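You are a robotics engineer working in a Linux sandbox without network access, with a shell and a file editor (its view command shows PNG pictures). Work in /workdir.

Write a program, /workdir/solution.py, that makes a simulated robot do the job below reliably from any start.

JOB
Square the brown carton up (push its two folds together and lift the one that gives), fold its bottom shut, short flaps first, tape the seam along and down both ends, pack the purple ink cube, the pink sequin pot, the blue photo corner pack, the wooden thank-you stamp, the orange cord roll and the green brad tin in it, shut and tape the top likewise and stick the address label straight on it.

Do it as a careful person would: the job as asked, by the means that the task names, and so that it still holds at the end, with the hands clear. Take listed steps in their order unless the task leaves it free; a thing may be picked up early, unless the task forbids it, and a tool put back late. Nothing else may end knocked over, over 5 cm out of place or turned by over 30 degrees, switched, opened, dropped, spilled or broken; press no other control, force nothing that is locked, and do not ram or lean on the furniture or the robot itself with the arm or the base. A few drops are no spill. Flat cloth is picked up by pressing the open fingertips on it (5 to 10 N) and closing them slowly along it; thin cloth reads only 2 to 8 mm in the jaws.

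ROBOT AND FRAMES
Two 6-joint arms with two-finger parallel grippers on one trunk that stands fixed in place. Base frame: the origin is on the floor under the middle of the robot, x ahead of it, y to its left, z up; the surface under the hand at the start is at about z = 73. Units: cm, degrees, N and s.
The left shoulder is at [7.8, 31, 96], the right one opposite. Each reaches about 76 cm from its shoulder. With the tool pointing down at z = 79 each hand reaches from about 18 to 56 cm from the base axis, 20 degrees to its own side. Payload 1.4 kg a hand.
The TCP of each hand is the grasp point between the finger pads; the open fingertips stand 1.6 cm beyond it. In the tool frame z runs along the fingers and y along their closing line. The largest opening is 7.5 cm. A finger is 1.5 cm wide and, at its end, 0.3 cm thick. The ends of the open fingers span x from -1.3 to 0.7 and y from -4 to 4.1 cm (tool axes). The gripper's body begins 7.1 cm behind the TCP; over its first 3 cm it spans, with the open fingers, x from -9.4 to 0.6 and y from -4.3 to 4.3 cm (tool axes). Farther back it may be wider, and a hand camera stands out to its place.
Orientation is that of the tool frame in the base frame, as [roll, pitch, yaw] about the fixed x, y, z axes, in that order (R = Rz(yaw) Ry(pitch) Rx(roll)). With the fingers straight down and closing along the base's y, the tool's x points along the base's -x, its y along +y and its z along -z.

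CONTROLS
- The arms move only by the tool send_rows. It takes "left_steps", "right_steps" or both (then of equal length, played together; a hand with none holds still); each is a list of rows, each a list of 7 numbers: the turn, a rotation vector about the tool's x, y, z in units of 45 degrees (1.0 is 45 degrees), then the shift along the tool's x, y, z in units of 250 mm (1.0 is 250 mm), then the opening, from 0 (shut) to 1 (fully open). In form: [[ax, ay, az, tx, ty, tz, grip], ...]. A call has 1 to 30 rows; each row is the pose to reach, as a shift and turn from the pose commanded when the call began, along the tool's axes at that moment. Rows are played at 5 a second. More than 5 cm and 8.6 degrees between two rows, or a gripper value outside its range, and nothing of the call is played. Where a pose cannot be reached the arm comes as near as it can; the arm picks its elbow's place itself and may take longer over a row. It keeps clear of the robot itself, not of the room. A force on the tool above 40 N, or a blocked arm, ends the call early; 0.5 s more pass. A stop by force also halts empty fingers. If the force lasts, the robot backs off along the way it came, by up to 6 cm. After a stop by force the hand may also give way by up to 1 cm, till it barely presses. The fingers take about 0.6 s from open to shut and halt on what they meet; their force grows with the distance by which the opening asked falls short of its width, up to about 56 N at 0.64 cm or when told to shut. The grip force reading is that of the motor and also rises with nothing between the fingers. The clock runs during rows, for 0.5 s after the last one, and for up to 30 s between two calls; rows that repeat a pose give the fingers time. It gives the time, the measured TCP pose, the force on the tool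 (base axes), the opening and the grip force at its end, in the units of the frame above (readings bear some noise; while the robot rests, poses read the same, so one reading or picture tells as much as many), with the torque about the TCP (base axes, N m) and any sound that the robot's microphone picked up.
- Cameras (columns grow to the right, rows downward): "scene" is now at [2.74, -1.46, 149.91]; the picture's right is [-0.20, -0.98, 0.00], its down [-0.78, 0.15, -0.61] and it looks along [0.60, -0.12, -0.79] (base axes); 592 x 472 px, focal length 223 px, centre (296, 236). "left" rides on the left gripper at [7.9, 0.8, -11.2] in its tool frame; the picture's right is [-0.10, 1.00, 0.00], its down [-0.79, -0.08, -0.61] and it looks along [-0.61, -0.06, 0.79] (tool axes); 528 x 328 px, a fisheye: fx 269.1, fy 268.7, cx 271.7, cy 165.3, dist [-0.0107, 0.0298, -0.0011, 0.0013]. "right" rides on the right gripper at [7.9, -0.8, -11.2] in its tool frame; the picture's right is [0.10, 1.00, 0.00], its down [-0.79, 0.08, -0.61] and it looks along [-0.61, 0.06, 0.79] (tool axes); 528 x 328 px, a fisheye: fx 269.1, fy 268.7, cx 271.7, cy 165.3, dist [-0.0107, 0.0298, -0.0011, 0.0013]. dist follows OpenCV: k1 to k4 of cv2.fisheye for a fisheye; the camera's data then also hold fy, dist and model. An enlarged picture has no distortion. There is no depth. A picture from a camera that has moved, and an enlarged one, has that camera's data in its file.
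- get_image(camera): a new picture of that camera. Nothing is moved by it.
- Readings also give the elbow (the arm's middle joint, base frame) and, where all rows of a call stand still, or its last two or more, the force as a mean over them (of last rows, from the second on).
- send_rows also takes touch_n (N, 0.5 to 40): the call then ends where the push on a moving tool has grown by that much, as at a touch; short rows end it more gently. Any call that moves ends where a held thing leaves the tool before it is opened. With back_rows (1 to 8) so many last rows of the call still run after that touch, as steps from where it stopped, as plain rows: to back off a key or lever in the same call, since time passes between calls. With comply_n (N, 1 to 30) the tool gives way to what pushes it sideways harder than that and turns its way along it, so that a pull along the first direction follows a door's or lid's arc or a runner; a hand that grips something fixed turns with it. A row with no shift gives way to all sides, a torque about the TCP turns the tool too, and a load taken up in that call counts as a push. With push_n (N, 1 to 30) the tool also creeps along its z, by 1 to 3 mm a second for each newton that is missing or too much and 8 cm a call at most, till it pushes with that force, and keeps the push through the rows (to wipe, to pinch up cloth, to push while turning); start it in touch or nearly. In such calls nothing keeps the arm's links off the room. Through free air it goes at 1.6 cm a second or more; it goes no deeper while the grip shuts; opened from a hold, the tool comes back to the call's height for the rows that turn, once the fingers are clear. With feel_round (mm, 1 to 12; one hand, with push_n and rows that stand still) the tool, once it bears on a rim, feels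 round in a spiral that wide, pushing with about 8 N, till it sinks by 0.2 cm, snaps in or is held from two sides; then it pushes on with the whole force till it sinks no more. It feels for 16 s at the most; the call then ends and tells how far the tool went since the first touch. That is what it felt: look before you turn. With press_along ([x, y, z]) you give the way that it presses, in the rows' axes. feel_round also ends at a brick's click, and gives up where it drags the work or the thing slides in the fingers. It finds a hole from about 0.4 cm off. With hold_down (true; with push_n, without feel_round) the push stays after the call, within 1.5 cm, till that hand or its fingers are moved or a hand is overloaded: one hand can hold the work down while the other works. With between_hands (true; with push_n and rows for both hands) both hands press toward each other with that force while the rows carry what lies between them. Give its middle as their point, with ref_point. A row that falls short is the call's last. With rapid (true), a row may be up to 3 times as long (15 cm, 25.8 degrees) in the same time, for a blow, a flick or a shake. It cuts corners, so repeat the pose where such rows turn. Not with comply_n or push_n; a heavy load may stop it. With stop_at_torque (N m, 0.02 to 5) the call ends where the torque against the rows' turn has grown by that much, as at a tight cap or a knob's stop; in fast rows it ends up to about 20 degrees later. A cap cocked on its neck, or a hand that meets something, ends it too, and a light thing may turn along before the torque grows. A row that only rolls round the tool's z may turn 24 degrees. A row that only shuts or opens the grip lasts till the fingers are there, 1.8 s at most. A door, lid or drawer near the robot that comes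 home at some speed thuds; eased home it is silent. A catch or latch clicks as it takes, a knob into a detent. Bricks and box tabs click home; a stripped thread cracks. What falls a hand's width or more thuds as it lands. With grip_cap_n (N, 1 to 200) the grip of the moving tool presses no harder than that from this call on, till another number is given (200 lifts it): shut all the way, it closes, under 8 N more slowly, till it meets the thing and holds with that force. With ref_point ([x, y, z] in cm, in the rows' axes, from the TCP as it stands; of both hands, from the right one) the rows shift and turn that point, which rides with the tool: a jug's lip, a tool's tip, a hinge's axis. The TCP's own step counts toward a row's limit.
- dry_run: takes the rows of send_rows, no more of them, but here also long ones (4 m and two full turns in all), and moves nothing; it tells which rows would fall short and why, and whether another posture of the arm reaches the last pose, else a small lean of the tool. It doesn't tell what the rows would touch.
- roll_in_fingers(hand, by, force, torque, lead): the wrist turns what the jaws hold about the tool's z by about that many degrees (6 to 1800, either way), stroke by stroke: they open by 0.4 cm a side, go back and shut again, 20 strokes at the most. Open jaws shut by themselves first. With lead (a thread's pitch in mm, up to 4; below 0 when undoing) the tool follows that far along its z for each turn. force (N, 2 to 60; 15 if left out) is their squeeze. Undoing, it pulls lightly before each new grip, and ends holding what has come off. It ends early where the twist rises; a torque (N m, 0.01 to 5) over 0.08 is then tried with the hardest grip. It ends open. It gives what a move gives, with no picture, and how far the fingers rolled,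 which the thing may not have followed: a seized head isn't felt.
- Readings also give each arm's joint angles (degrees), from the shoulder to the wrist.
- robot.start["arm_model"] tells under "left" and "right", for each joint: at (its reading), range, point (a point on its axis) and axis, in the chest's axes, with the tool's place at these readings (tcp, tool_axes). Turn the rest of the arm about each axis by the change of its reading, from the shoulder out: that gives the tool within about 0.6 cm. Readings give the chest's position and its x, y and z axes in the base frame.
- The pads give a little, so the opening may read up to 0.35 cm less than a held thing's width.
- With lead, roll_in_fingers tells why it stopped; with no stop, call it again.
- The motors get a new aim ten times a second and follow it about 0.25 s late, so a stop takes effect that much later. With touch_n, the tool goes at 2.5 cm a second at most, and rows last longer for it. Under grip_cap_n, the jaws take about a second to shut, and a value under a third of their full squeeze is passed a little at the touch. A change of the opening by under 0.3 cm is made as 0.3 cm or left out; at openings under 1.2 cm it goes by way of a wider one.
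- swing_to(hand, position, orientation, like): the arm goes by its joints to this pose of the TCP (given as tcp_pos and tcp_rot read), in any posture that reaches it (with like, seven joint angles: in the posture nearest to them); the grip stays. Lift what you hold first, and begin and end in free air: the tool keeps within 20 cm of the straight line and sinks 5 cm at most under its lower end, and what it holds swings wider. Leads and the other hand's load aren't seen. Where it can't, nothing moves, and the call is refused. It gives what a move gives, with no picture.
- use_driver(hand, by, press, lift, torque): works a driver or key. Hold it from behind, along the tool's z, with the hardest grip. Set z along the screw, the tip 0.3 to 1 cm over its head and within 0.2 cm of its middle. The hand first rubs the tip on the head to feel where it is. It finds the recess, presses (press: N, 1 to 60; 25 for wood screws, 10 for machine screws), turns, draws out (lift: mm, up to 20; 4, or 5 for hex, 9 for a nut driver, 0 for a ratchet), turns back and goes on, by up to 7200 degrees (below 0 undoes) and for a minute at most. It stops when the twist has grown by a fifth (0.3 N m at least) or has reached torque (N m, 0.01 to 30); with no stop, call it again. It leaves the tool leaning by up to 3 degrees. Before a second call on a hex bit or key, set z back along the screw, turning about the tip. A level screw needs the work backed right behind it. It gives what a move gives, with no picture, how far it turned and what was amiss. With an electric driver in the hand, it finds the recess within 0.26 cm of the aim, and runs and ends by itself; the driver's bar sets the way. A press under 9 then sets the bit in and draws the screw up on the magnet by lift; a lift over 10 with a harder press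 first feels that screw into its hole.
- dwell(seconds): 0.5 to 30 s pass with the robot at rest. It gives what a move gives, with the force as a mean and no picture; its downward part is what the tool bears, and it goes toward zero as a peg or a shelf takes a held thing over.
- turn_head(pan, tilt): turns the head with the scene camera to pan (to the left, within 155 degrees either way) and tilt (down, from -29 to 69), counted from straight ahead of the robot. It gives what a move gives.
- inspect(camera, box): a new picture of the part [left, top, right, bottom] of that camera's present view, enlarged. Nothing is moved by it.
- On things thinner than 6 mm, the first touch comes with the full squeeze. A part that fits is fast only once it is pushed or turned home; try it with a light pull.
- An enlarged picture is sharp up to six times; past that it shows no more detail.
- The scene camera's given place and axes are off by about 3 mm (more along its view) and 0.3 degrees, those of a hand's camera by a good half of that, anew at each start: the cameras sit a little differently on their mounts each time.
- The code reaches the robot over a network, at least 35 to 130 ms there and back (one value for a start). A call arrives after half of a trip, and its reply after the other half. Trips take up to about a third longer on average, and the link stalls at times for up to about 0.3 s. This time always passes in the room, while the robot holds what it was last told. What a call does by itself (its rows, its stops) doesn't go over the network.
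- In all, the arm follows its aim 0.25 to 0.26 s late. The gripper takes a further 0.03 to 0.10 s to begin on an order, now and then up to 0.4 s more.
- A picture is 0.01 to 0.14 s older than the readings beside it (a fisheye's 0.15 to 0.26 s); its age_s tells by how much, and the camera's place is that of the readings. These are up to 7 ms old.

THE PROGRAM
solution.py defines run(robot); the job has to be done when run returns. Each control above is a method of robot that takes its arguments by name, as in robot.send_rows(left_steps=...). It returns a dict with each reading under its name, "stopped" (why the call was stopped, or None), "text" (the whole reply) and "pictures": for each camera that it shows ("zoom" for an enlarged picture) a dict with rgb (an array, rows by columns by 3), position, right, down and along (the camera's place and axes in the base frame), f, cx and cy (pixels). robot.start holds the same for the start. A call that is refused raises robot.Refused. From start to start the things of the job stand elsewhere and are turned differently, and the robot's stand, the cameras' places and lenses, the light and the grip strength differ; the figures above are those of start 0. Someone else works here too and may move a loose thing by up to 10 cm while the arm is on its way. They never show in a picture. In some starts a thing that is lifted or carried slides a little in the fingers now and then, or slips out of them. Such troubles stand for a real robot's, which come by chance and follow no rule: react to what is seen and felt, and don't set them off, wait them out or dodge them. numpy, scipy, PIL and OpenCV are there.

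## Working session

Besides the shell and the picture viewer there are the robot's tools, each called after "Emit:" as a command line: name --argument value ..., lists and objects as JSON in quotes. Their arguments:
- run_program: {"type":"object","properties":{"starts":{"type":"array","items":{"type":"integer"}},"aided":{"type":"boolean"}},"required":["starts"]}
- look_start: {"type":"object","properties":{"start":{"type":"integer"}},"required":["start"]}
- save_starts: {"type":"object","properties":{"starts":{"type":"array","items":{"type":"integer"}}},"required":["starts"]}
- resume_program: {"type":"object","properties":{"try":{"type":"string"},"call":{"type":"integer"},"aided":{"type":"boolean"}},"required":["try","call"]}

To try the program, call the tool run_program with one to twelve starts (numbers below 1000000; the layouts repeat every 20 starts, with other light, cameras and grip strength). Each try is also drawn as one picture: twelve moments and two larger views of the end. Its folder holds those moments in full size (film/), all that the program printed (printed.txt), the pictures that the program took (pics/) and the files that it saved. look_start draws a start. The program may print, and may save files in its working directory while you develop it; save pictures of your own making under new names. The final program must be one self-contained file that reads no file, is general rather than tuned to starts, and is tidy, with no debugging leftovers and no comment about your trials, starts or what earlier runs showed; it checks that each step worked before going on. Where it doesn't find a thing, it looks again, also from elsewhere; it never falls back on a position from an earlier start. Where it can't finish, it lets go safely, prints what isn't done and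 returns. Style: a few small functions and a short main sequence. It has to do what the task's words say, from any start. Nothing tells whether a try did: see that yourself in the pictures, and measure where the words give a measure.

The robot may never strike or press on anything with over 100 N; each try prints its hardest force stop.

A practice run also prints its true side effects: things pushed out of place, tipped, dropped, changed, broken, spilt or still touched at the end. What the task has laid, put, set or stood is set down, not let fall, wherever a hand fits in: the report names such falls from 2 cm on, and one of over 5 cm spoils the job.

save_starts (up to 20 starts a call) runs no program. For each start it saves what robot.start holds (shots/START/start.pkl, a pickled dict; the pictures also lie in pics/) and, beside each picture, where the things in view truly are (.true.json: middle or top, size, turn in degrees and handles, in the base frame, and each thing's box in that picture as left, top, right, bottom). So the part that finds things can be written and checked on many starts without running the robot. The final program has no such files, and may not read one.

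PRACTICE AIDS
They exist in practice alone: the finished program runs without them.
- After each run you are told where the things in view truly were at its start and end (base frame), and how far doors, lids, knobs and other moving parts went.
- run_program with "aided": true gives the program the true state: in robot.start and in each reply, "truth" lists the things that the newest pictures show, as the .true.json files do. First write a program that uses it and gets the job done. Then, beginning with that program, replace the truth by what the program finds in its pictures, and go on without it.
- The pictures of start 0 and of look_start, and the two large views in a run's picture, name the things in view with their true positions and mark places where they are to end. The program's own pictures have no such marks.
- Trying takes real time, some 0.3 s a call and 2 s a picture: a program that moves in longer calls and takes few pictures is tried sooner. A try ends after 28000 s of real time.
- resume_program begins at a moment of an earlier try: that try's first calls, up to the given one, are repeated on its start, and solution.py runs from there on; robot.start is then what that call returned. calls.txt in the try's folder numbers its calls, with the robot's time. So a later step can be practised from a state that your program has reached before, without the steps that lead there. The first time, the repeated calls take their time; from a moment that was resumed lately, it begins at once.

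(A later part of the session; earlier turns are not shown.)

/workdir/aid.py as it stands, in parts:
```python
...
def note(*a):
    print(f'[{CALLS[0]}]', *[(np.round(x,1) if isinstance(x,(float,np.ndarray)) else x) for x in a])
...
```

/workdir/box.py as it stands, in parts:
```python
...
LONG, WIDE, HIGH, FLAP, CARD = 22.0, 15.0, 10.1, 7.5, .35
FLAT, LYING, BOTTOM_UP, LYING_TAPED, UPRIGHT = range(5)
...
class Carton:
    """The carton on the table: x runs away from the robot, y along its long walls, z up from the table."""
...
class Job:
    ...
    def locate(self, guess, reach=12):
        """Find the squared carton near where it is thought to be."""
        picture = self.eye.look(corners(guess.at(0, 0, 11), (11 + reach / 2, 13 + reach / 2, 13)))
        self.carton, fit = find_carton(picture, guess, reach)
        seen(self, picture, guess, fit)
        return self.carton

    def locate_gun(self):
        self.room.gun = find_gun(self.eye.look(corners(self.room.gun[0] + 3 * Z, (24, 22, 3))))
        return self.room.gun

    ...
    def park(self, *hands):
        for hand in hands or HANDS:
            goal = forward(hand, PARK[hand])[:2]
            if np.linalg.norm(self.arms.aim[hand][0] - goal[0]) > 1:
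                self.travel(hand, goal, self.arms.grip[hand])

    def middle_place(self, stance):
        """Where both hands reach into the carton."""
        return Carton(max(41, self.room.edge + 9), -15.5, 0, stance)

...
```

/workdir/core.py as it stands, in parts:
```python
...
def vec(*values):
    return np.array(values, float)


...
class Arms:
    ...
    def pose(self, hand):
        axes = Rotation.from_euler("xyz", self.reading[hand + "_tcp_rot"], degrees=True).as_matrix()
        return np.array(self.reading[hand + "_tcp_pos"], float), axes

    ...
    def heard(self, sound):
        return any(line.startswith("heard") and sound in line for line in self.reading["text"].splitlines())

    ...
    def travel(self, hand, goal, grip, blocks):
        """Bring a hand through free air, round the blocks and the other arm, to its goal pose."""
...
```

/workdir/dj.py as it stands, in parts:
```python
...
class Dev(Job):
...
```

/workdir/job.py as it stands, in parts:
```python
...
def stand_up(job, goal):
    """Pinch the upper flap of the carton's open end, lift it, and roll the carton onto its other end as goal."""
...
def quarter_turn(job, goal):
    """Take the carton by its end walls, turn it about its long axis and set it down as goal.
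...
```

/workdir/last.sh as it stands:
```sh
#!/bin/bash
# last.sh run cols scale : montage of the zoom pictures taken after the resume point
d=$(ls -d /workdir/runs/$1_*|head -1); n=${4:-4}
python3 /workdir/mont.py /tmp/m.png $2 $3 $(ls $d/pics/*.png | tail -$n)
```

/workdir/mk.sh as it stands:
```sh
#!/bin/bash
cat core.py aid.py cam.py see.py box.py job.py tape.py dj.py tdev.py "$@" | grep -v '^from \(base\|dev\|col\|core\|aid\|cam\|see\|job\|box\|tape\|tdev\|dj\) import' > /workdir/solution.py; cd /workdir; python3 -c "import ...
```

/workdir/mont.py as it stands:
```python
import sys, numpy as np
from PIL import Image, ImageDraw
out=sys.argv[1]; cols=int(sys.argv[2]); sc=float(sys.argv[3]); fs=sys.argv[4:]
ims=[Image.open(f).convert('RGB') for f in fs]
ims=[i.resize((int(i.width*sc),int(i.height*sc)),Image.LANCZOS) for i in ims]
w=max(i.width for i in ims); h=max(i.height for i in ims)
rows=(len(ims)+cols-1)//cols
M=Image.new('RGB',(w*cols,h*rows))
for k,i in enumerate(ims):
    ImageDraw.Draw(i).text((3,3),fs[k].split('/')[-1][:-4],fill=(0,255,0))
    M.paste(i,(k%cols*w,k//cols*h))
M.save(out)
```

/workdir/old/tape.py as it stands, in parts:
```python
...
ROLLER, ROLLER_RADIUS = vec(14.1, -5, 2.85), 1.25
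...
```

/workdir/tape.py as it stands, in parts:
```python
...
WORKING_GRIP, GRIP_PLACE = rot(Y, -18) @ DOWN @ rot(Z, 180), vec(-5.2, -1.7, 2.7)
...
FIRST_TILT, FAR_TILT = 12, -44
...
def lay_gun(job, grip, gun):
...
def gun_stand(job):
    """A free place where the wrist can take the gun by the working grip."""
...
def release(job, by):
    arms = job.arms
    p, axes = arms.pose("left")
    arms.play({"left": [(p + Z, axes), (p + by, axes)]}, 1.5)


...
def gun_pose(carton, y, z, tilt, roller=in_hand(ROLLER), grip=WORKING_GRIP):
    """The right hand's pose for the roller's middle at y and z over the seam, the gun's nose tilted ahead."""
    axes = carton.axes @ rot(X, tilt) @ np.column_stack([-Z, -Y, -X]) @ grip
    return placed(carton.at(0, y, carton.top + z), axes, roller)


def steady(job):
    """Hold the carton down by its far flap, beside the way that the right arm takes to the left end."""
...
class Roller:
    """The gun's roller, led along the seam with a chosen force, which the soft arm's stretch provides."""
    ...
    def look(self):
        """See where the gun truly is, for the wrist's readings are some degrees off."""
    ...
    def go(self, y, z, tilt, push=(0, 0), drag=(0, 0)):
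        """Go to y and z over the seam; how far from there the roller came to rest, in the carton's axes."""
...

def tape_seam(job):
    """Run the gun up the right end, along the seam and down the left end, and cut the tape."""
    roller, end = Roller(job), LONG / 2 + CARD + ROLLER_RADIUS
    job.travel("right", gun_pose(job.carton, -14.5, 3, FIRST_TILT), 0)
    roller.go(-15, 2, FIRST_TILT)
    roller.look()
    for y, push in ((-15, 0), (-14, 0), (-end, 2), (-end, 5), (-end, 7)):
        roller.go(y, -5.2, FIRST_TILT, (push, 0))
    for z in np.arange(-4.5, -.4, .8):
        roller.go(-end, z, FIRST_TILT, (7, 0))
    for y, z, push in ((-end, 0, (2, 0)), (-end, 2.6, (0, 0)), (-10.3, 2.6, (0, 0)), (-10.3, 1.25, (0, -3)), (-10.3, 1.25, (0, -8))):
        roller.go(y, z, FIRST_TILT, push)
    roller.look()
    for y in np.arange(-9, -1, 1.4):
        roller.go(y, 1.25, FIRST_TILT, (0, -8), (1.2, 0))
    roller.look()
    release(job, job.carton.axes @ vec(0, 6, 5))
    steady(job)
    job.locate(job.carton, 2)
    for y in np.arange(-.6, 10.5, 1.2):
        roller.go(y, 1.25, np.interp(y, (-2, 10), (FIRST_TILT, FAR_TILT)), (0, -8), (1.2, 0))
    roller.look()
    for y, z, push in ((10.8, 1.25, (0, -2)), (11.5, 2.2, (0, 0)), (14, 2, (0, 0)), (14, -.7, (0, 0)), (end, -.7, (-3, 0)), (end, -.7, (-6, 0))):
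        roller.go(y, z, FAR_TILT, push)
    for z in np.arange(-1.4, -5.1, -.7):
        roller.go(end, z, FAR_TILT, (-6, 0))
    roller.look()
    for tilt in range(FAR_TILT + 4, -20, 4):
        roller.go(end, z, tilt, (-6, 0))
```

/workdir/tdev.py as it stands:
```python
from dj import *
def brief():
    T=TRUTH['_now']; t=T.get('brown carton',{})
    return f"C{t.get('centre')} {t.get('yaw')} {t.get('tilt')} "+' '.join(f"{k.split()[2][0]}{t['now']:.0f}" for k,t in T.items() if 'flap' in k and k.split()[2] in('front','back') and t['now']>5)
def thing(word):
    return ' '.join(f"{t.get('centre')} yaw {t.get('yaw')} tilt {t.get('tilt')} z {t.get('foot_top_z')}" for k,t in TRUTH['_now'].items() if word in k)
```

```bash
cd /workdir && cut -c1-200 runs/077_start1/printed.txt | sed -n '1,48p'; ./last.sh 077 3 .8 6
```

```text
[140]  C[36.6, -23.1, 85.6] yaw-49 tilt90 lbf=90 bbf=90 fbf=90 rbf=90 w 89.0
[140] carton [ 42.  -18.3] 41.0 skew -1.8 [87. 95. 94. 92.] fit 76.9 moved [-0.6 -0.1  4. ] err [-0.4 -0.2  0. ]
[144] gun 2.2
[146] GUN
[149] -15 2 err [ 0.  -0.   0.2] true [ -1.2 -15.6   0.8] F [ 1. -3.  2.] C[36.6, -23.1, 85.6] -49.0 90 b9
[150] held gun [-1.1 -0.6 -1.1 -2.6  2.   1. ] 82.0
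[150] roller seen [ -2.1 -15.    1.3] true [ -1.4 -15.5   0.7]
[151] -15 -5.2 err [-0.3  0.1  0.1] true [  0.2 -15.6  -5.5] F [-0. -1.  0.] C[36.6, -23.1, 85.6] -49.0 90 b9
[152] -14 -5.2 err [-0.  -0.  -0.1] true [  0.3 -14.6  -5.7] F [-1.  2. -1.] C[36.6, -23.1, 85.6] -49.0 90 b9
[153] -12.6 -5.2 err [ 0.3  0.6 -0. ] true [  0.7 -12.7  -5.6] F [ 1. -4.  0.] C[36.6, -23.1, 85.6] -49.0 90 b9
[154] -12.6 -5.2 err [ 0.1  0.9 -0. ] true [  0.7 -12.8  -5.6] F [ 1. -6.  2.] C[36.6, -23.1, 85.6] -49.0 90 b9
[155] -12.6 -5.2 err [-0.   1.2  0.1] true [  0.6 -12.8  -5.6] F [-0. -5.  0.] C[36.6, -23.1, 85.6] -49.0 90 b9
[156] -12.6 -4.5 err [-0.   1.3 -0.1] true [  0.4 -12.8  -5.1] F [ 1. -5. -2.] heard: rip C[36.6, -23.1, 85.6] -49.0 90 b9
[157] -12.6 -3.7 err [-0.   1.3 -0.2] true [  0.4 -12.9  -4.5] F [ 0. -6. -3.] C[36.6, -23.0, 85.6] -49.0 90 b9
[158] -12.6 -2.9 err [-0.1  1.3  0. ] true [  0.4 -12.9  -3.5] F [-0. -7. -2.] heard: rip C[36.6, -23.0, 85.6] -49.0 90 b9
[159] -12.6 -2.1 err [-0.   1.3  0.1] true [  0.4 -12.9  -2.7] F [-1. -7. -3.] C[36.6, -23.0, 85.6] -49.0 90 b9
[160] -12.6 -1.3 err [-0.   1.3  0. ] true [  0.5 -12.8  -1.9] F [-1. -6. -2.] heard: rip C[36.6, -23.0, 85.6] -49.0 90 b9
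[161] -12.6 -0.5 err [-0.   1.3  0.1] true [  0.5 -12.8  -1. ] F [-1. -5. -2.] C[36.6, -23.0, 85.6] -49.0 90 b9
[162] -12.6 0 err [-0.   0.8  0.1] true [  0.4 -12.7  -0.3] F [-1. -0. -1.] C[36.6, -23.0, 85.6] -49.0 90 b9
[163] -12.6 2.6 err [ 0.3 -0.   0. ] true [  0.7 -13.4   2.3] F [-1.  1.  0.] C[36.6, -23.0, 85.6] -49.0 90 b9
[164] -10.3 2.6 err [-0.   0.1 -0.1] true [  0.5 -11.1   2. ] F [ 1. -3.  2.] C[36.6, -23.0, 85.6] -49.0 90 b9
[165] -10.3 1.2 err [ 0.1 -1.1 -0.4] true [  0.7 -12.3   0.5] F [ 1. -4.  4.] heard: rip C[36.6, -23.0, 85.6] -49.0 90 b9
[166] -10.3 1.2 err [-0.9 -1.6 -1.7] true [ -0.6 -12.9  -0.8] F [ 1. -3.  1.] C[36.6, -23.0, 85.6] -49.0 90 b9
[167] held gun [ 0.3 -0.6  0.1  1.3  1.4 -0.3] 76.6
[167] roller seen [ -1.  -12.1  -0.1] true [ -0.6 -12.9  -0.8]
[168] -9.0 1.2 err [-0.9 -2.9 -1.8] true [ -0.6 -12.7  -1.2] F [ 1. -5.  2.] heard: rip C[36.6, -23.0, 85.6] -49.0 90 b9
[169] -7.6 1.2 err [-0.7 -4.2 -1.9] true [ -0.6 -12.7  -1.3] F [ 1. -8.  2.] C[36.6, -23.0, 85.6] -49.0 90 b9
[170] -6.2 1.2 err [-0.7 -5.4 -1.9] true [ -0.2 -13.   -1.2] F [ 0. -7.  2.] C[36.6, -23.0, 85.6] -49.0 90 b9
[171] -4.8 1.2 err [-0.6 -6.5 -1.9] true [  0.  -12.8  -1.1] F [ 1. -9.  1.] C[36.6, -23.0, 85.6] -49.0 90 b9
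[172] -3.4 1.2 err [-0.4 -7.6 -1.9] true [ -0.1 -12.8  -1. ] F [ 1. -8.  0.] C[36.6, -23.0, 85.6] -49.0 90 b9
[173] -2.0 1.2 err [-0.5 -8.6 -1.7] true [  0.  -12.9  -0.8] F [-0. -8. -2.] C[36.6, -23.0, 85.6] -49.0 90 b9
[174] held gun [ 0.6 -0.8  0.   0.9  0.2  0.2] 68.3
[174] roller seen [ -0.5 -11.5  -0.4] true [  0.  -12.9  -0.8]
[175] easiest left (3, -100, 44, -150) margin 27.0 gap 2.3
[179] press 0 [ 0. -0.  0.] [-0.  -0.5  1.2] [-1.3  0.2  3.7] C[29.5, -14.0, 85.6] -55.0 90 b90 f90
[180] press 7.0 [-0.   1.  -2.4] [ 0.  -0.6  0.9] [ 1.7 -0.5 12.1] C[29.5, -14.0, 85.6] -55.0 90 b90 f90
[181] press 11.1 [-0.1  1.6 -3.7] [-0.  -0.5  0.7] [-1.9  1.7 15.1] C[29.5, -14.0, 85.6] -55.0 90 b90 f90
[182] press 13.2 [-0.1  2.  -4.4] [-0.  -0.5  0.6] [-0.3  1.1 18. ] C[29.5, -14.0, 85.6] -55.0 90 b90 f90
[183]  C[29.5, -14.0, 85.6] yaw-55 tilt90 rbf=90 bbf=90 fbf=90 lbf=90 w 89.0
[183] carton [ 46.1 -19.6] 64.5 skew -1.0 [78. 94. 83. 98.] fit 45.1 moved [ 4.2 -1.3 23.4] err [ 10.4 -10.   29.5]
[184] -0.6 1.2 err [-1.4  1.7 -1.8] true [  2.1 -13.4  -1.3] F [-0.  2. -2.] C[29.5, -14.0, 85.6] -55.0 90 b9
[185] 0.6 1.2 err [-1.6  0.8 -1.8] true [  1.7 -13.2  -1.4] F [-1. -4.  0.] C[29.5, -14.0, 85.6] -55.0 90 b9
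[186] 1.8 1.2 err [-2.   0.1 -1.8] true [  1.  -13.4  -1.2] F [-2. -5.  2.] C[29.5, -14.0, 85.6] -55.0 90 b9
[187] 3.0 1.2 err [-2.4 -0.8 -1.8] true [  0.6 -13.4  -1.1] F [-1. -6.  1.] C[29.5, -14.0, 85.6] -55.0 90 b9
[188] 4.2 1.2 err [-2.7 -1.5 -1.6] true [  0.1 -13.4  -0.8] F [-3. -6.  1.] C[29.5, -14.0, 85.6] -55.0 90 b9
[189] 5.4 1.2 err [-3.  -1.9 -1.3] true [ -0.5 -13.4  -0.3] F [-1. -8.  3.] C[29.3, -13.7, 85.6] -55.0 90 b9
[190] 6.6 1.2 err [-3.1 -1.  -1.4] true [ -3.2 -13.2   0.1] F [-2. -7.  5.] C[29.0, -13.0, 85.6] -57.0 90 b9
[191] 7.8 1.2 err [-2.9 -0.9 -1.7] true [ -5.7 -12.7   0.5] F [-2. -7.  6.] C[29.0, -13.0, 85.6] -57.0 90 b9
```

View /tmp/m.png

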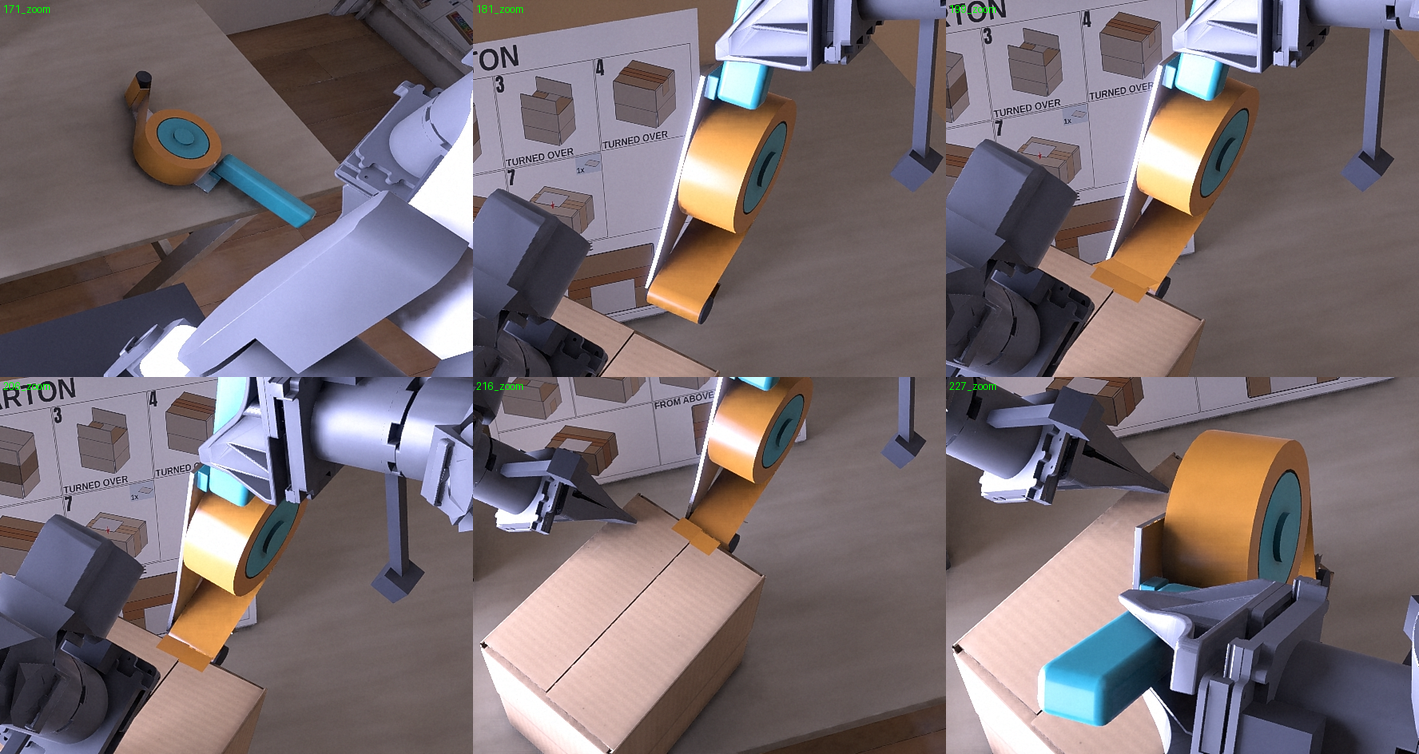

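```bash
cd /workdir && python3 - <<'E'
s=open('tape.py').read()
s=s[:s.index('def tape_seam')]+'''def tape_seam(job):
    """Run the gun up the right end, along the seam and down the left end, and cut the tape."""
    roller, end = Roller(job), LONG / 2 + CARD + ROLLER_RADIUS
    job.travel("right", gun_pose(job.carton, -14.5, 3, FIRST_TILT), 0)
    roller.go(-15, 2, FIRST_TILT)
    roller.look()
    for y, push in ((-15, 0), (-14, 0), (-end, 2), (-end, 5)):
        error = roller.go(y, -4.8, FIRST_TILT, (push, 0))
    roller.at = roller.at - error[1] * job.carton.axes @ Y @ job.arms.pose("right")[1]
    for z in np.arange(-4.8, -.4, .8):
        roller.go(-end, z, FIRST_TILT, (6, 0))
    for y, z, push in ((-end, 0, (2, 0)), (-end, 2.8, (0, 0)), (-9.8, 2.8, (0, 0)), (-9.8, 1.25, (0, -3)), (-9.8, 1.25, (0, -7))):
        roller.go(y, z, FIRST_TILT, push, (1.5, 0))
    for y in np.arange(-8.6, -1, 1.4):
        roller.go(y, 1.25, FIRST_TILT, (0, -7), (1.5, 0))
    release(job, job.carton.axes @ vec(0, 6, 5))
    steady(job)
    job.look()
    for y in np.arange(-.6, 10.5, 1.2):
        roller.go(y, 1.25, np.interp(y, (-2, 10), (FIRST_TILT, FAR_TILT)), (0, -7), (1.5, 0))
    job.look()
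    for y, z, push in ((10.8, 1.25, (0, -2)), (11.5, 2.2, (0, 0)), (14, 2, (0, 0)), (14, -.7, (0, 0)), (end, -.7, (-3, 0)), (end, -.7, (-6, 0))):
        roller.go(y, z, FAR_TILT, push)
    for z in np.arange(-1.4, -5.1, -.7):
        roller.go(end, z, FAR_TILT, (-6, 0))
    job.look()
    for tilt in range(FAR_TILT + 4, -20, 4):
        roller.go(end, z, tilt, (-6, 0))
'''
open('tape.py','w').write(s)
E
cat > t1.py <<'E'
from tdev import *
def run(robot):
    job=Dev(robot,'077',146)
    tape_seam(job); job.look()
E
./mk.sh t1.py; head -150 runs/077_start1/calls.txt | tail -14 | cut -c1-150
```

```text
137 277.8 s send_rows
138 284.4 s send_rows
139 286.2 s send_rows
140 286.3 s inspect
141 286.9 s inspect
142 292.6 s send_rows
143 294.1 s send_rows
144 295.7 s send_rows
145 297.0 s send_rows
146 298.2 s send_rows
147 304.9 s send_rows
148 306.6 s send_rows
149 307.5 s send_rows
150 307.6 s inspect
```

Emit:
resume_program --try "077_start1" --call 146 --aided true

```text
start 1: the program ran to its end; ended at 369 s after 63 calls; force stops 0; side effects: swap carton back bottom is still touched; swap gun is still touched; picture: runs/078_start1/film.png
truly, at the start (base frame, cm): brown carton middle [41.7, -12.7, 73.2], turned -106.0 degrees; purple ink cube middle [35.2, 30.9, 74.6], turned -102.0 degrees; brown carton inside top [37.4, -11.5, 80.8], turned -106.0 degrees; pink sequin pot middle [34.1, 23.4, 74.8], turned -97.0 degrees; blue photo corner pack middle [33.0, 15.9, 74.7], turned -101.0 degrees; wooden thank-you stamp middle [42.7, 29.8, 74.7], turned -96.0 degrees; orange cord roll middle [41.6, 22.3, 74.9], turned -100.0 degrees; green brad tin middle [40.5, 14.8, 74.5], turned -95.0 degrees; address label middle [55.6, 11.2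, 80.5], turned -80.0 degrees; brown carton left bottom flap middle [34.5, -7.0, 73.8], turned to 0.0 degrees (shut 90.0, open 0.0); brown carton front bottom flap middle [33.2, -10.2, 73.2], turned to 0.0 degrees (shut 90.0, open 0.0); brown carton left wall middle [42.7, -9.3, 73.8], turned to 2.0 degrees (shut 90.0, open 0.0); brown carton back bottom flap middle [29.0, -24.6, 74.1], turned to 0.0 degrees (shut 90.0, open 0.0); supplies tray middle [37.9, 22.8, 73.5], turned -98.0 degrees; brown carton back wall middle [37.5, -27.1, 74.1], turned to 178.0 degrees (shut 90.0, open 0.0); brown carton left top flap middle [50.8, -11.7, 73.8], turned to 0.0 degrees (shut 90.0, open 0.0)
truly, at the end (base frame, cm): brown carton middle [36.8, -23.2, 85.6], turned -49.0 degrees; purple ink cube middle [35.2, 30.9, 74.6], turned -102.0 degrees; brown carton inside top [42.5, -18.1, 90.1], turned -49.0 degrees; pink sequin pot middle [34.1, 23.4, 74.8], turned -97.0 degrees; blue photo corner pack middle [33.0, 15.9, 74.7], turned -101.0 degrees; wooden thank-you stamp middle [42.7, 29.8, 74.7], turned -96.0 degrees; orange cord roll middle [41.6, 22.3, 74.9], turned -100.0 degrees; green brad tin middle [40.5, 14.8, 74.5], turned -95.0 degrees; address label middle [55.6, 11.2, 80.5], turned -80.0 degrees; brown carton back bottom flap middle [45.6, -15.7, 90.7], turned to 90.4 degrees (shut 90.0, open 0.0); brown carton left bottom flap middle [37.7, -12.7, 90.2], turned to 91.3 degrees (shut 90.0, open 0.0); brown carton back wall middle [48.5, -13.2, 85.6], turned to 91.0 degrees (shut 90.0, open 0.0); teal tape gun middle [32.7, -7.1, 101.0], turned -43.0 degrees; brown carton front bottom flap middle [39.6, -20.6, 90.7], turned to 90.4 degrees (shut 90.0, open 0.0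); brown carton left wall middle [35.3, -9.8, 85.6], turned to 89.0 degrees (shut 90.0, open 0.0); brown carton right bottom flap middle [47.5, -23.7, 90.2], turned to 91.5 degrees (shut 90.0, open 0.0)
truly, parts that move: brown carton left bottom flap turns from 90 (shut) to 0 (open) degrees: 0 at the start, 0 to 92.1 on the way, 91.3 at the end; brown carton front bottom flap turns from 90 (shut) to 0 (open) degrees: 0 at the start, 0 to 90.4 on the way, 90.4 at the end; brown carton left wall turns from 90 (shut) to 0 (open) degrees: 2 at the start, 2 to 89 on the way, 89 at the end; brown carton back bottom flap turns from 90 (shut) to 0 (open) degrees: 0 at the start, 0 to 90.4 on the way, 90.4 at the end; brown carton back wall turns from 90 (shut) to 0 (open) degrees: 178 at the start, 91 to 178 on the way, 91 at the end; brown carton left top flap turns from 90 (shut) to 0 (open) degrees: 0 at the start, 0 to 0 on the way, -0 at the end; brown carton back top flap turns from 90 (shut) to 0 (open) degrees: 0.1 at the start, 0.1 to 0.7 on the way, 0.7 at the end; brown carton front top flap turns from 90 (shut) to 0 (open) degrees: 4.9 at the start, 4.2 to 4.9 on the way, 4.2 at the end
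.1 -0.3] true [0.3 6.9 1.2] F [-1. -1. 10.] C[36.6, -23.0, 85.6] -49.0 90 b9
[187] 7.8 1.2 err [ 0.2 -0.1 -0.2] true [0.3 7.9 1.2] F [ 1. -1.  9.] heard: rip C[36.6, -23.0, 85.6] -49.0 90 b9
[188] 9.0 1.2 err [ 0.   0.1 -0.2] true [-0.1  9.4  1.3] F [-0. -0.  8.] heard: rip C[36.6, -23.0, 85.6] -49.0 90 b9
[189] 10.2 1.2 err [ 0.1 -0.4 -0.3] true [-0.1  9.9  1.2] F [-1. -2.  8.] C[36.6, -23.0, 85.6] -49.0 90 b9
[190]  C[36.6, -23.0, 85.6] yaw-49 tilt90 bbf=90 lbf=92 fbf=90 rbf=92 w 88.9
[191] 10.8 1.2 err [-0.5 -0.9 -0.1] true [-0.7 10.2  1.2] F [-1. -1.  1.] C[36.6, -23.0, 85.6] -49.0 90 b9
[192] 11.5 2.2 err [-0.2 -0.1 -0.4] true [-0.4 11.8  1.8] F [-0. -2.  0.] C[36.6, -23.0, 85.6] -49.0 90 b9
[193] 14 2 err [-0.  -0.3 -0.2] true [-0.2 14.1  1.8] F [-2. -1. -0.] C[36.6, -23.0, 85.6] -49.0 90 b9
[194] 14 -0.7 err [-0.2  0.1  0.1] true [-0.2 14.6 -0.7] F [-0.  0.  2.] C[36.6, -23.0, 85.6] -49.0 90 b9
[195] 12.6 -0.7 err [-0.5 -1.   0.3] true [-0.6 12.3 -0.5] F [1. 3. 1.] C[36.6, -23.0, 85.6] -49.0 90 b9
[196] 12.6 -0.7 err [-0.5 -1.3  0.2] true [-0.6 12.6 -0.8] F [-1.  6.  1.] heard: rip C[36.7, -23.1, 85.6] -49.0 90 b9
[197] 12.6 -1.4 err [-0.3 -1.2  0.2] true [-0.4 12.4 -1.3] F [0. 5. 2.] C[36.7, -23.1, 85.6] -49.0 90 b9
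[198] 12.6 -2.1 err [-0.1 -1.2  0.1] true [-0.2 12.5 -2.3] F [-0.  5.  2.] heard: rip C[36.7, -23.1, 85.6] -49.0 90 b9
[199] 12.6 -2.8 err [-0.1 -1.2 -0. ] true [-0.2 12.5 -3.1] F [-0.  5.  2.] C[36.7, -23.1, 85.6] -49.0 90 b9
[200] 12.6 -3.5 err [ 0.  -1.2  0.1] true [-0.1 12.6 -3.7] F [-0.  5.  2.] C[36.7, -23.1, 85.6] -49.0 90 b9
[201] 12.6 -4.2 err [ 0.  -1.2 -0. ] true [-0.1 12.6 -4.5] F [0. 5. 2.] heard: rip C[36.7, -23.1, 85.6] -49.0 90 b9
[202] 12.6 -4.9 err [ 0.1 -1.2  0.1] true [-0.  12.5 -5.1] F [-1.  5.  1.] C[36.7, -23.1, 85.6] -49.0 90 b9
[203]  C[36.7, -23.1, 85.6] yaw-49 tilt90 bbf=90 lbf=92 fbf=90 rbf=92 w 89.0
[204] 12.6 -4.9 err [ 0.3 -1.3  0.1] true [ 0.3 12.5 -5.1] F [0. 6. 1.] C[36.7, -23.1, 85.6] -49.0 90 b9
[205] 12.6 -4.9 err [ 0.1 -1.3  0.1] true [ 0.2 12.6 -5. ] F [0. 6. 0.] heard: snap C[36.7, -23.2, 85.6] -49.0 90 b9
[206] 12.6 -4.9 err [ 0.5 -1.2  0.1] true [ 0.3 12.8 -5.1] F [1. 8. 1.] C[36.8, -23.1, 85.6] -49.0 90 b9
[207] 12.6 -4.9 err [ 0.5 -1.1 -0. ] true [ 0.5 13.  -5. ] F [ 1.  6. -1.] C[36.8, -23.2, 85.6] -49.0 90 b9
[208] 12.6 -4.9 err [ 0.7 -1.   0.2] true [ 0.7 13.2 -4.7] F [-2.  7.  2.] C[36.8, -23.2, 85.6] -49.0 90 b9
[209]  C[36.8, -23.2, 85.6] yaw-49 tilt90 bbf=90 lbf=91 fbf=90 rbf=92 w 89.0
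```

```bash
cd /workdir && cut -c1-130 runs/078_start1/printed.txt | sed -n '1,46p'; ./last.sh 078 4 .7 4
```

```text
[149] -15 2 err [ 0.  -0.   0.1] true [ -1.4 -15.5   0.7] F [ 1. -2.  2.] C[36.6, -23.1, 85.6] -49.0 90 b9
[150] held gun [-0.8 -0.9 -1.4 -2.7  2.1  0.8] 81.3
[150] roller seen [ -2.  -15.3   0.9] true [ -1.4 -15.5   0.7]
[151] -15 -4.8 err [-0.2 -0.2  0. ] true [  0.1 -15.4  -4.9] F [ 1. -2.  1.] C[36.6, -23.1, 85.6] -49.0 90 b9
[152] -14 -4.8 err [-0.1  0.2  0.1] true [  0.5 -14.   -4.8] F [ 1. -3.  1.] C[36.6, -23.1, 85.6] -49.0 90 b9
[153] -12.6 -4.8 err [ 0.2  0.3 -0.1] true [  0.7 -12.7  -4.9] F [-0.  0. -2.] C[36.6, -23.1, 85.6] -49.0 90 b9
[154] -12.6 -4.8 err [ 0.1  0.6 -0. ] true [  0.5 -12.8  -4.9] F [-1. -2. -1.] heard: rip C[36.6, -23.1, 85.6] -49.0 90 b9
[155] -12.6 -4.8 err [ 0.1  0.2 -0.1] true [  0.7 -12.7  -5. ] F [ 1. -9.  0.] C[36.6, -23.1, 85.6] -49.0 90 b9
[156] -12.6 -4.0 err [ 0.1  0.3 -0.2] true [  0.3 -12.8  -4.5] F [-0. -6. -1.] C[36.6, -23.0, 85.6] -49.0 90 b9
[157] -12.6 -3.2 err [ 0.1  0.3 -0.2] true [  0.3 -12.8  -3.7] F [-0. -7. -2.] heard: rip C[36.6, -23.0, 85.6] -49.0 90 b9
[158] -12.6 -2.4 err [0.1 0.3 0. ] true [  0.7 -12.8  -2.6] F [-0. -7. -2.] C[36.6, -23.0, 85.6] -49.0 90 b9
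[159] -12.6 -1.6 err [0.1 0.3 0.2] true [  0.4 -12.9  -1.6] F [-1. -6. -1.] heard: rip C[36.6, -23.0, 85.6] -49.0 90 b9
[160] -12.6 -0.8 err [-0.1  0.3  0.1] true [  0.4 -12.8  -1. ] F [ 1. -5. -1.] C[36.6, -23.0, 85.6] -49.0 90 b9
[161] -12.6 0 err [-0.1  0.2  0.2] true [  0.3 -12.6  -0. ] F [ 0. -2.  0.] C[36.6, -23.0, 85.6] -49.0 90 b9
[162] -12.6 2.8 err [-0.3  1.7  0.3] true [  0.3 -10.6   3. ] F [ 1. -1.  0.] C[36.6, -23.0, 85.6] -49.0 90 b9
[163] -9.8 2.8 err [-0.3  1.4  0.1] true [ 0.  -8.3  2.8] F [ 0. -3.  0.] C[36.6, -23.0, 85.6] -49.0 90 b9
[164] -9.8 1.2 err [-0.4  0.7 -0. ] true [ 0.1 -8.7  1.2] F [-0. -1.  3.] heard: rip C[36.6, -23.0, 85.6] -49.0 90 b9
[165] -9.8 1.2 err [-0.3  0.5 -0.2] true [ 0.2 -8.7  1.1] F [-2.  3.  6.] C[36.6, -23.0, 85.6] -49.0 90 b9
[166] -8.6 1.2 err [-0.  -0.3 -0.2] true [ 0.5 -8.6  1.1] F [ 1. -3.  9.] C[36.6, -23.0, 85.6] -49.0 90 b9
[167] -7.2 1.2 err [ 0.2 -0.5 -0.2] true [ 0.5 -7.2  1.2] F [-0. -3.  9.] heard: rip C[36.6, -23.0, 85.6] -49.0 90 b9
[168] -5.8 1.2 err [ 0.3 -0.3 -0.2] true [ 0.7 -5.9  1.1] F [ 1. -2.  9.] C[36.6, -23.0, 85.6] -49.0 90 b9
[169] -4.4 1.2 err [ 0.1 -0.1 -0.2] true [ 0.6 -4.1  1.1] F [ 1. -2.  8.] heard: rip C[36.6, -23.0, 85.6] -49.0 90 b9
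[170] -3.0 1.2 err [-0.  -0.2 -0.3] true [ 0.5 -2.8  1.2] F [ 0. -3. 10.] heard: rip C[36.6, -23.0, 85.6] -49.0 90 b9
[171] -1.6 1.2 err [ 0.1 -0.  -0.3] true [ 0.5 -1.3  1.2] F [ 0. -2. 10.] heard: rip C[36.6, -23.0, 85.6] -49.0 90 b9
[172] easiest left (3, -100, 44, -150) margin 27.0 gap 2.3
[176] press 0 [0. 0. 0.] [-0.  -0.3  1.2] [ 1.8 -0.9  5.9] C[36.6, -23.0, 85.6] -49.0 90 b90 f90
[177] press 7.0 [-0.   1.  -2.4] [-0.2 -0.4  0.9] [ 1.6 -0.1 12. ] C[36.6, -23.0, 85.6] -49.0 90 b90 f90
[178] press 11.2 [-0.1  1.6 -3.7] [-0.2 -0.4  0.7] [-1.7  2.1 16.2] C[36.6, -23.0, 85.6] -49.0 90 b90 f90
[179]  C[36.6, -23.0, 85.6] yaw-49 tilt90 bbf=90 lbf=92 fbf=90 rbf=92 w 89.0
[180] -0.6 1.2 err [-0.   0.5 -0.3] true [0.4 0.4 1.2] F [ 1. -3. 10.] heard: rip C[36.6, -23.0, 85.6] -49.0 90 b9
[181] 0.6 1.2 err [ 0.2 -0.  -0.3] true [0.6 0.9 1.2] F [ 1. -2.  9.] C[36.6, -23.0, 85.6] -49.0 90 b9
[182] 1.8 1.2 err [ 0.3 -0.4 -0.3] true [0.6 1.8 1.2] F [ 1. -1.  8.] heard: rip C[36.6, -23.0, 85.6] -49.0 90 b9
[183] 3.0 1.2 err [ 0.3 -0.2 -0.3] true [0.7 3.1 1.2] F [ 1. -1.  9.] C[36.6, -23.0, 85.6] -49.0 90 b9
[184] 4.2 1.2 err [ 0.  -0.1 -0.3] true [0.4 4.5 1.3] F [ 1. -1.  8.] heard: rip C[36.6, -23.0, 85.6] -49.0 90 b9
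[185] 5.4 1.2 err [ 0.1 -0.  -0.3] true [0.4 5.9 1.3] F [-0. -1. 10.] heard: rip C[36.6, -23.0, 85.6] -49.0 90 b9
[186] 6.6 1.2 err [ 0.1 -0.1 -0.3] true [0.3 6.9 1.2] F [-1. -1. 10.] C[36.6, -23.0, 85.6] -49.0 90 b9
[187] 7.8 1.2 err [ 0.2 -0.1 -0.2] true [0.3 7.9 1.2] F [ 1. -1.  9.] heard: rip C[36.6, -23.0, 85.6] -49.0 90 b9
[188] 9.0 1.2 err [ 0.   0.1 -0.2] true [-0.1  9.4  1.3] F [-0. -0.  8.] heard: rip C[36.6, -23.0, 85.6] -49.0 90 b9
[189] 10.2 1.2 err [ 0.1 -0.4 -0.3] true [-0.1  9.9  1.2] F [-1. -2.  8.] C[36.6, -23.0, 85.6] -49.0 90 b9
[190]  C[36.6, -23.0, 85.6] yaw-49 tilt90 bbf=90 lbf=92 fbf=90 rbf=92 w 88.9
[191] 10.8 1.2 err [-0.5 -0.9 -0.1] true [-0.7 10.2  1.2] F [-1. -1.  1.] C[36.6, -23.0, 85.6] -49.0 90 b9
[192] 11.5 2.2 err [-0.2 -0.1 -0.4] true [-0.4 11.8  1.8] F [-0. -2.  0.] C[36.6, -23.0, 85.6] -49.0 90 b9
[193] 14 2 err [-0.  -0.3 -0.2] true [-0.2 14.1  1.8] F [-2. -1. -0.] C[36.6, -23.0, 85.6] -49.0 90 b9
[194] 14 -0.7 err [-0.2  0.1  0.1] true [-0.2 14.6 -0.7] F [-0.  0.  2.] C[36.6, -23.0, 85.6] -49.0 90 b9
[195] 12.6 -0.7 err [-0.5 -1.   0.3] true [-0.6 12.3 -0.5] F [1. 3. 1.] C[36.6, -23.0, 85.6] -49.0 90 b9
[196] 12.6 -0.7 err [-0.5 -1.3  0.2] true [-0.6 12.6 -0.8] F [-1.  6.  1.] heard: rip C[36.7, -23.1, 85.6] -49.0 90 b9
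```

View /tmp/m.png

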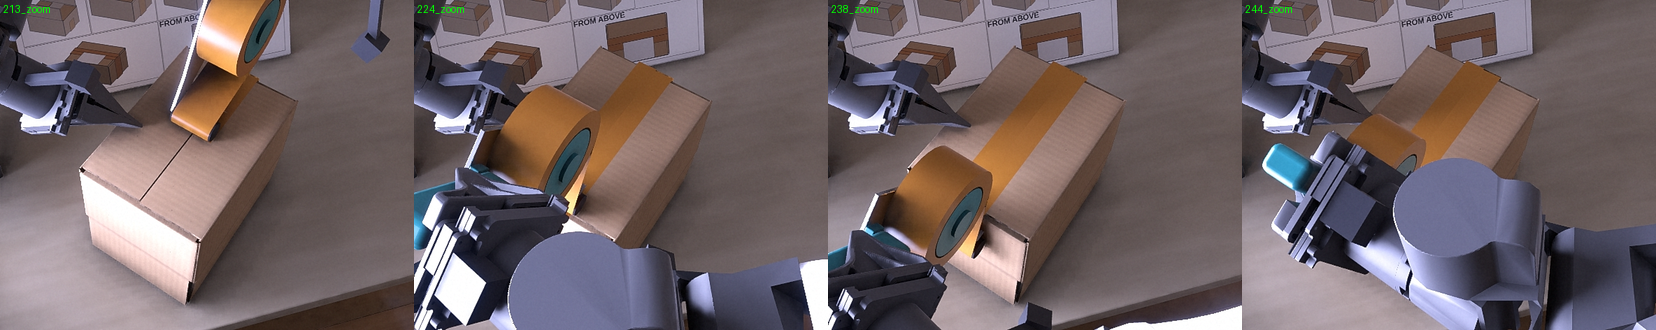

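```bash
cd /workdir && python3 - <<'E'
s=open('tape.py').read()
s=s.replace('''    job.look()
    for tilt in range(FAR_TILT + 4, -20, 4):
        roller.go(end, z, tilt, (-6, 0))
''','''    for tilt in range(FAR_TILT + 4, -20, 4):
        roller.go(end, z, tilt, (-6, 0))
        if job.arms.heard("snap"):
            break
    for y, z in ((end + .5, z), (end + 3, z), (end + 3, 4)):
        roller.go(y, z, FAR_TILT + 6)
    release(job, job.carton.axes @ vec(3, 3, 4))
''').replace("    job.look()\n","")
s=s.replace("roller.go(y, z, FIRST_TILT, push, (1.5, 0))","roller.go(y, z, FIRST_TILT, push, (.7, 0))")
open('tape.py','w').write(s)
E
cat > t1.py <<'E'
from tdev import *
def run(robot):
    job=Dev(robot,'078',205); end=12.6
    roller=Roller(job)
    for y, z in ((end + .5, -4.9), (end + 3, -4.9), (end + 3, 4)):
        roller.go(y, z, FAR_TILT + 6)
    release(job, job.carton.axes @ vec(3, 3, 4))
    lay_gun(job,WORKING_GRIP,gun_stand(job)); job.park(); note('LAID'); job.locate(job.carton); note(job.room.gun,job.locate_gun())
    c=job.carton
    quarter_turn(job,Carton(c.foot[0]+1,c.foot[1]-1,10,LYING_TAPED)); note('TURNED')
    stand_up(job,job.middle_place(UPRIGHT)); note('UPRIGHT')
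E
./mk.sh t1.py
```

```text
(no output)
```

Emit:
resume_program --try "078_start1" --call 205 --aided true

```text
start 1: the program crashed; ended at 400 s after 14 calls; force stops 0; side effects: none; picture: runs/079_start1/film.png
truly, at the start (base frame, cm): brown carton middle [41.7, -12.7, 73.2], turned -106.0 degrees; purple ink cube middle [35.2, 30.9, 74.6], turned -102.0 degrees; brown carton inside top [37.4, -11.5, 80.8], turned -106.0 degrees; pink sequin pot middle [34.1, 23.4, 74.8], turned -97.0 degrees; blue photo corner pack middle [33.0, 15.9, 74.7], turned -101.0 degrees; wooden thank-you stamp middle [42.7, 29.8, 74.7], turned -96.0 degrees; orange cord roll middle [41.6, 22.3, 74.9], turned -100.0 degrees; green brad tin middle [40.5, 14.8, 74.5], turned -95.0 degrees; address label middle [55.6, 11.2, 80.5], turned -80.0 degrees; brown carton left bottom flap middle [34.5, -7.0, 73.8], turned to 0.0 degrees (shut 90.0, open 0.0); brown carton front bottom flap middle [33.2, -10.2, 73.2], turned to 0.0 degrees (shut 90.0, open 0.0); brown carton left wall middle [42.7, -9.3, 73.8], turned to 2.0 degrees (shut 90.0, open 0.0); brown carton back bottom flap middle [29.0, -24.6, 74.1], turned to 0.0 degrees (shut 90.0, open 0.0); supplies tray middle [37.9, 22.8, 73.5], turned -98.0 degrees; brown carton back wall middle [37.5, -27.1, 74.1], turned to 178.0 degrees (shut 90.0, open 0.0); brown carton left top flap middle [50.8, -11.7, 73.8], turned to 0.0 degrees (shut 90.0, open 0.0)
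truly, at the end (base frame, cm): brown carton middle [37.5, -24.3, 85.6], turned -49.0 degrees; purple ink cube middle [35.2, 30.9, 74.6], turned -102.0 degrees; brown carton inside top [43.2, -19.2, 90.1], turned -49.0 degrees; pink sequin pot middle [34.1, 23.4, 74.8], turned -97.0 degrees; blue photo corner pack middle [33.0, 15.9, 74.7], turned -101.0 degrees; wooden thank-you stamp middle [42.7, 29.8, 74.7], turned -96.0 degrees; orange cord roll middle [41.6, 22.3, 74.9], turned -100.0 degrees; green brad tin middle [40.5, 14.8, 74.5], turned -95.0 degrees; address label middle [55.6, 11.2, 80.5], turned -80.0 degrees; supplies tray middle [37.9, 22.8, 73.5], turned -98.0 degrees; brown carton front bottom flap middle [39.8, -22.3, 93.0], turned to 53.3 degrees (shut 90.0, open 0.0); brown carton front top flap middle [37.6, -24.2, 76.8], turned to 1.5 degrees (shut 90.0, open 0.0); brown carton right bottom flap middle [48.4, -24.8, 90.3], turned to 90.2 degrees (shut 90.0, open 0.0); brown carton left bottom flap middle [38.4, -13.9, 90.3], turned to 89.9 degrees (shut 90.0, open 0.0)
truly, parts that move: brown carton left bottom flap turns from 90 (shut) to 0 (open) degrees: 0 at the start, 0 to 90.3 on the way, 89.9 at the end; brown carton front bottom flap turns from 90 (shut) to 0 (open) degrees: 0 at the start, 0 to 90.4 on the way, 53.3 at the end; brown carton left wall turns from 90 (shut) to 0 (open) degrees: 2 at the start, 2 to 89 on the way, 88.2 at the end; brown carton back bottom flap turns from 90 (shut) to 0 (open) degrees: 0 at the start, 0 to 90.3 on the way, 53.3 at the end; brown carton back wall turns from 90 (shut) to 0 (open) degrees: 178 at the start, 91 to 178 on the way, 91.8 at the end; brown carton left top flap turns from 90 (shut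) to 0 (open) degrees: 0 at the start, 0 to 0 on the way, -0 at the end; brown carton back top flap turns from 90 (shut) to 0 (open) degrees: 0.2 at the start, 0.2 to 0.8 on the way, 0.4 at the end; brown carton front top flap turns from 90 (shut) to 0 (open) degrees: 4.7 at the start, 1.5 to 4.7 on the way, 1.5 at the end
[206] 13.1 -4.9 err [ 1.1 -0.5  1.1] true  F [ 0. -0.  3.] C[37.5, -24.3, 85.6] -49.0 90 b5
[207] 15.6 -4.9 err [ 0.4 -0.4  0.5] true  F [-0. -1.  3.] C[37.5, -24.3, 85.6] -49.0 90 b5
[208] 15.6 4 err [ 0.3 -0.   0.1] true  F [-0. -0.  3.] C[37.5, -24.3, 85.6] -49.0 90 b5
[209] easiest right (8, -64, 25) margin 29.0 gap 17.6
[217] LAID
[218]  C[37.5, -24.3, 85.6] yaw-49 tilt90 fbf=53 rbf=90 lbf=90 w 90.0
[218] carton [ 42.9 -19.6] 41.4 skew -2.5 [55. 99. 87. 87.] fit 70.6 moved [ 1.  -1.3  0.3] err [-0.3 -0.3  0.4]
Traceback (most recent call last):
  File "solution.py", line 1249, in run
    lay_gun(job,WORKING_GRIP,gun_stand(job)); job.park(); note('LAID'); job.locate(job.carton); note(job.room.gun,job.locate_gun())
                                                                                                                  ~~~~~~~~~~~~~~^^
  File "solution.py", line 635, in locate_gun
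    self.room.gun = find_gun(self.eye.look(corners(self.room.gun[0] + 3 * Z, (24, 22, 3))))
                    ~~~~~~~~^^^^^^^^^^^^^^^^^^^^^^^^^^^^^^^^^^^^^^^^^^^^^^^^^^^^^^^^^^^^^^^
  File "solution.py", line 457, in find_gun
    raise Failed("the tape gun is not in view")
<run_path>.Failed: the tape gun is not in view
```

View /workdir/runs/079_start1/film.png

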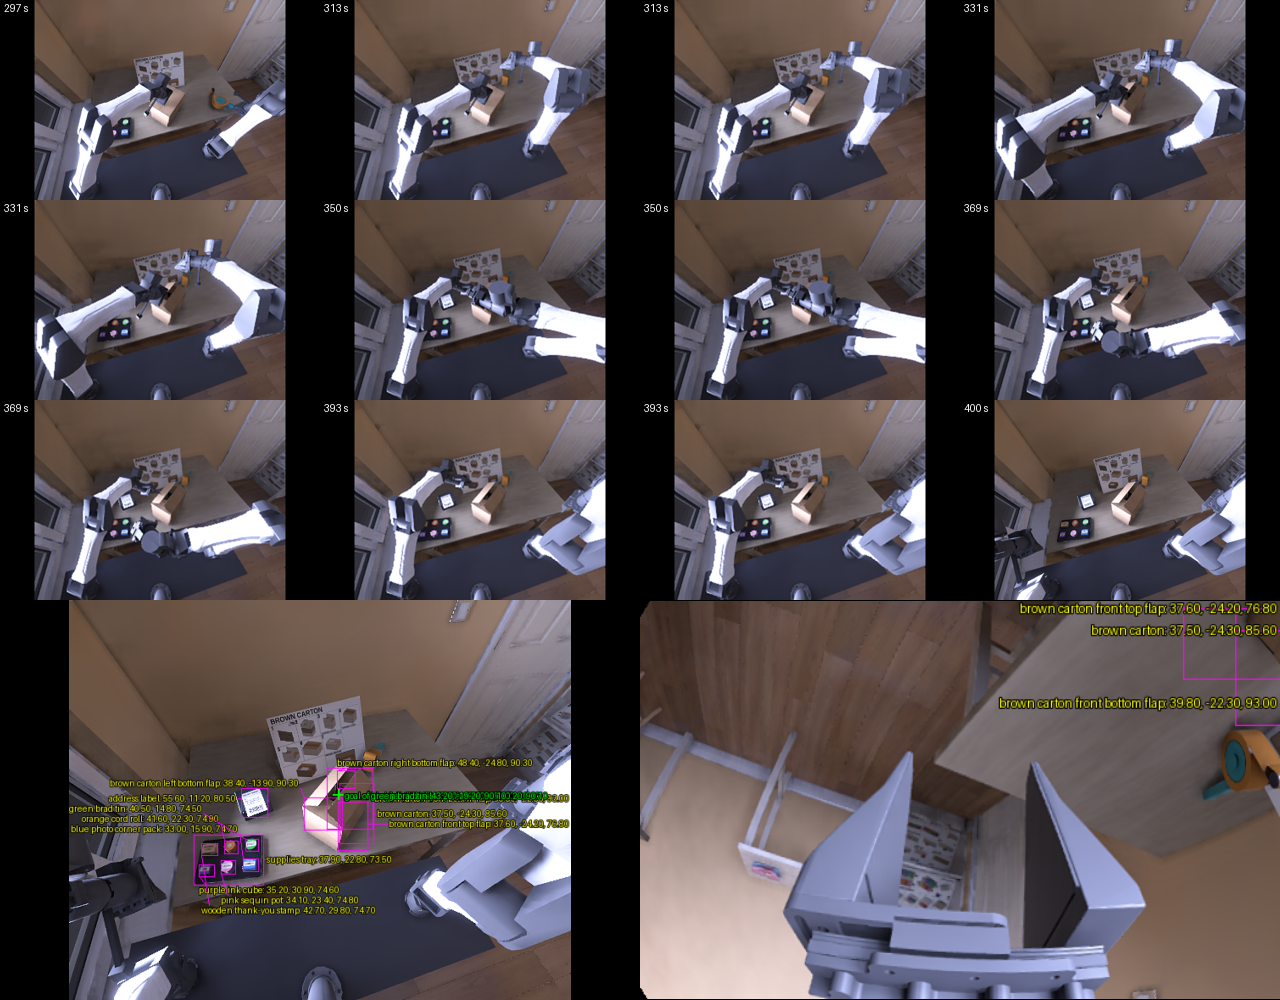

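```bash
cd /workdir && for r in 077 078 079; do echo $r; sed -n '1,3p;139,141p;146,150p;204,207p' runs/${r}_start1/calls.txt | tr '\n' '|'; echo; done; ls runs/079_start1/pics | tail -12
```

```text
077
1 5.5 s send_rows|2 10.9 s send_rows|3 12.2 s turn_head|139 286.2 s send_rows|140 286.3 s inspect|141 286.9 s inspect|146 298.2 s send_rows|147 304.9 s send_rows|148 306.6 s send_rows|149 307.5 s send_rows|150 307.6 s inspect|
078
1 5.5 s send_rows|2 10.9 s send_rows|3 12.2 s turn_head|139 286.2 s send_rows|140 286.3 s inspect|141 286.9 s inspect|146 298.2 s send_rows|147 304.9 s send_rows|148 306.7 s send_rows|149 307.5 s send_rows|150 307.5 s inspect|204 364.7 s send_rows|205 365.6 s send_rows|206 366.6 s send_rows|207 367.6 s send_rows|
079
1 5.5 s send_rows|2 10.9 s send_rows|3 12.2 s turn_head|139 286.2 s send_rows|140 286.3 s inspect|141 286.9 s inspect|146 298.2 s send_rows|147 304.9 s send_rows|148 306.7 s send_rows|149 307.5 s send_rows|150 307.5 s inspect|204 365.8 s send_rows|205 366.7 s send_rows|206 367.7 s send_rows|207 368.9 s send_rows|
256_zoom.json
256_zoom.png
257_zoom.json
257_zoom.png
```

```bash
cd /workdir && ls runs/079_start1/film runs/078_start1/film | head -30; python3 - <<'E'
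from PIL import Image
import glob
fs=sorted(glob.glob('runs/079_start1/film/*'))[:12]; gs=sorted(glob.glob('runs/078_start1/film/*'))
ims=[Image.open(f).crop((200,60,592,330)) for f in (fs[0],fs[1],fs[3],gs[0],gs[1],gs[2])]
m=Image.new('RGB',(392*3,540))
for i,im in enumerate(ims): m.paste(im,(392*(i%3),270*(i//3)))
m.resize((1568,720)).save('/tmp/m.png')
E
```

```text
runs/078_start1/film:
00_284s.png
01_284s.png
02_305s.png
03_305s.png
04_322s.png
05_322s.png
06_340s.png
07_340s.png
08_358s.png
09_358s.png
10_369s.png
11_369s.png

runs/079_start1/film:
00_297s.png
01_313s.png
02_313s.png
03_331s.png
04_331s.png
05_350s.png
06_350s.png
07_369s.png
08_369s.png
09_393s.png
10_393s.png
11_400s.png
```

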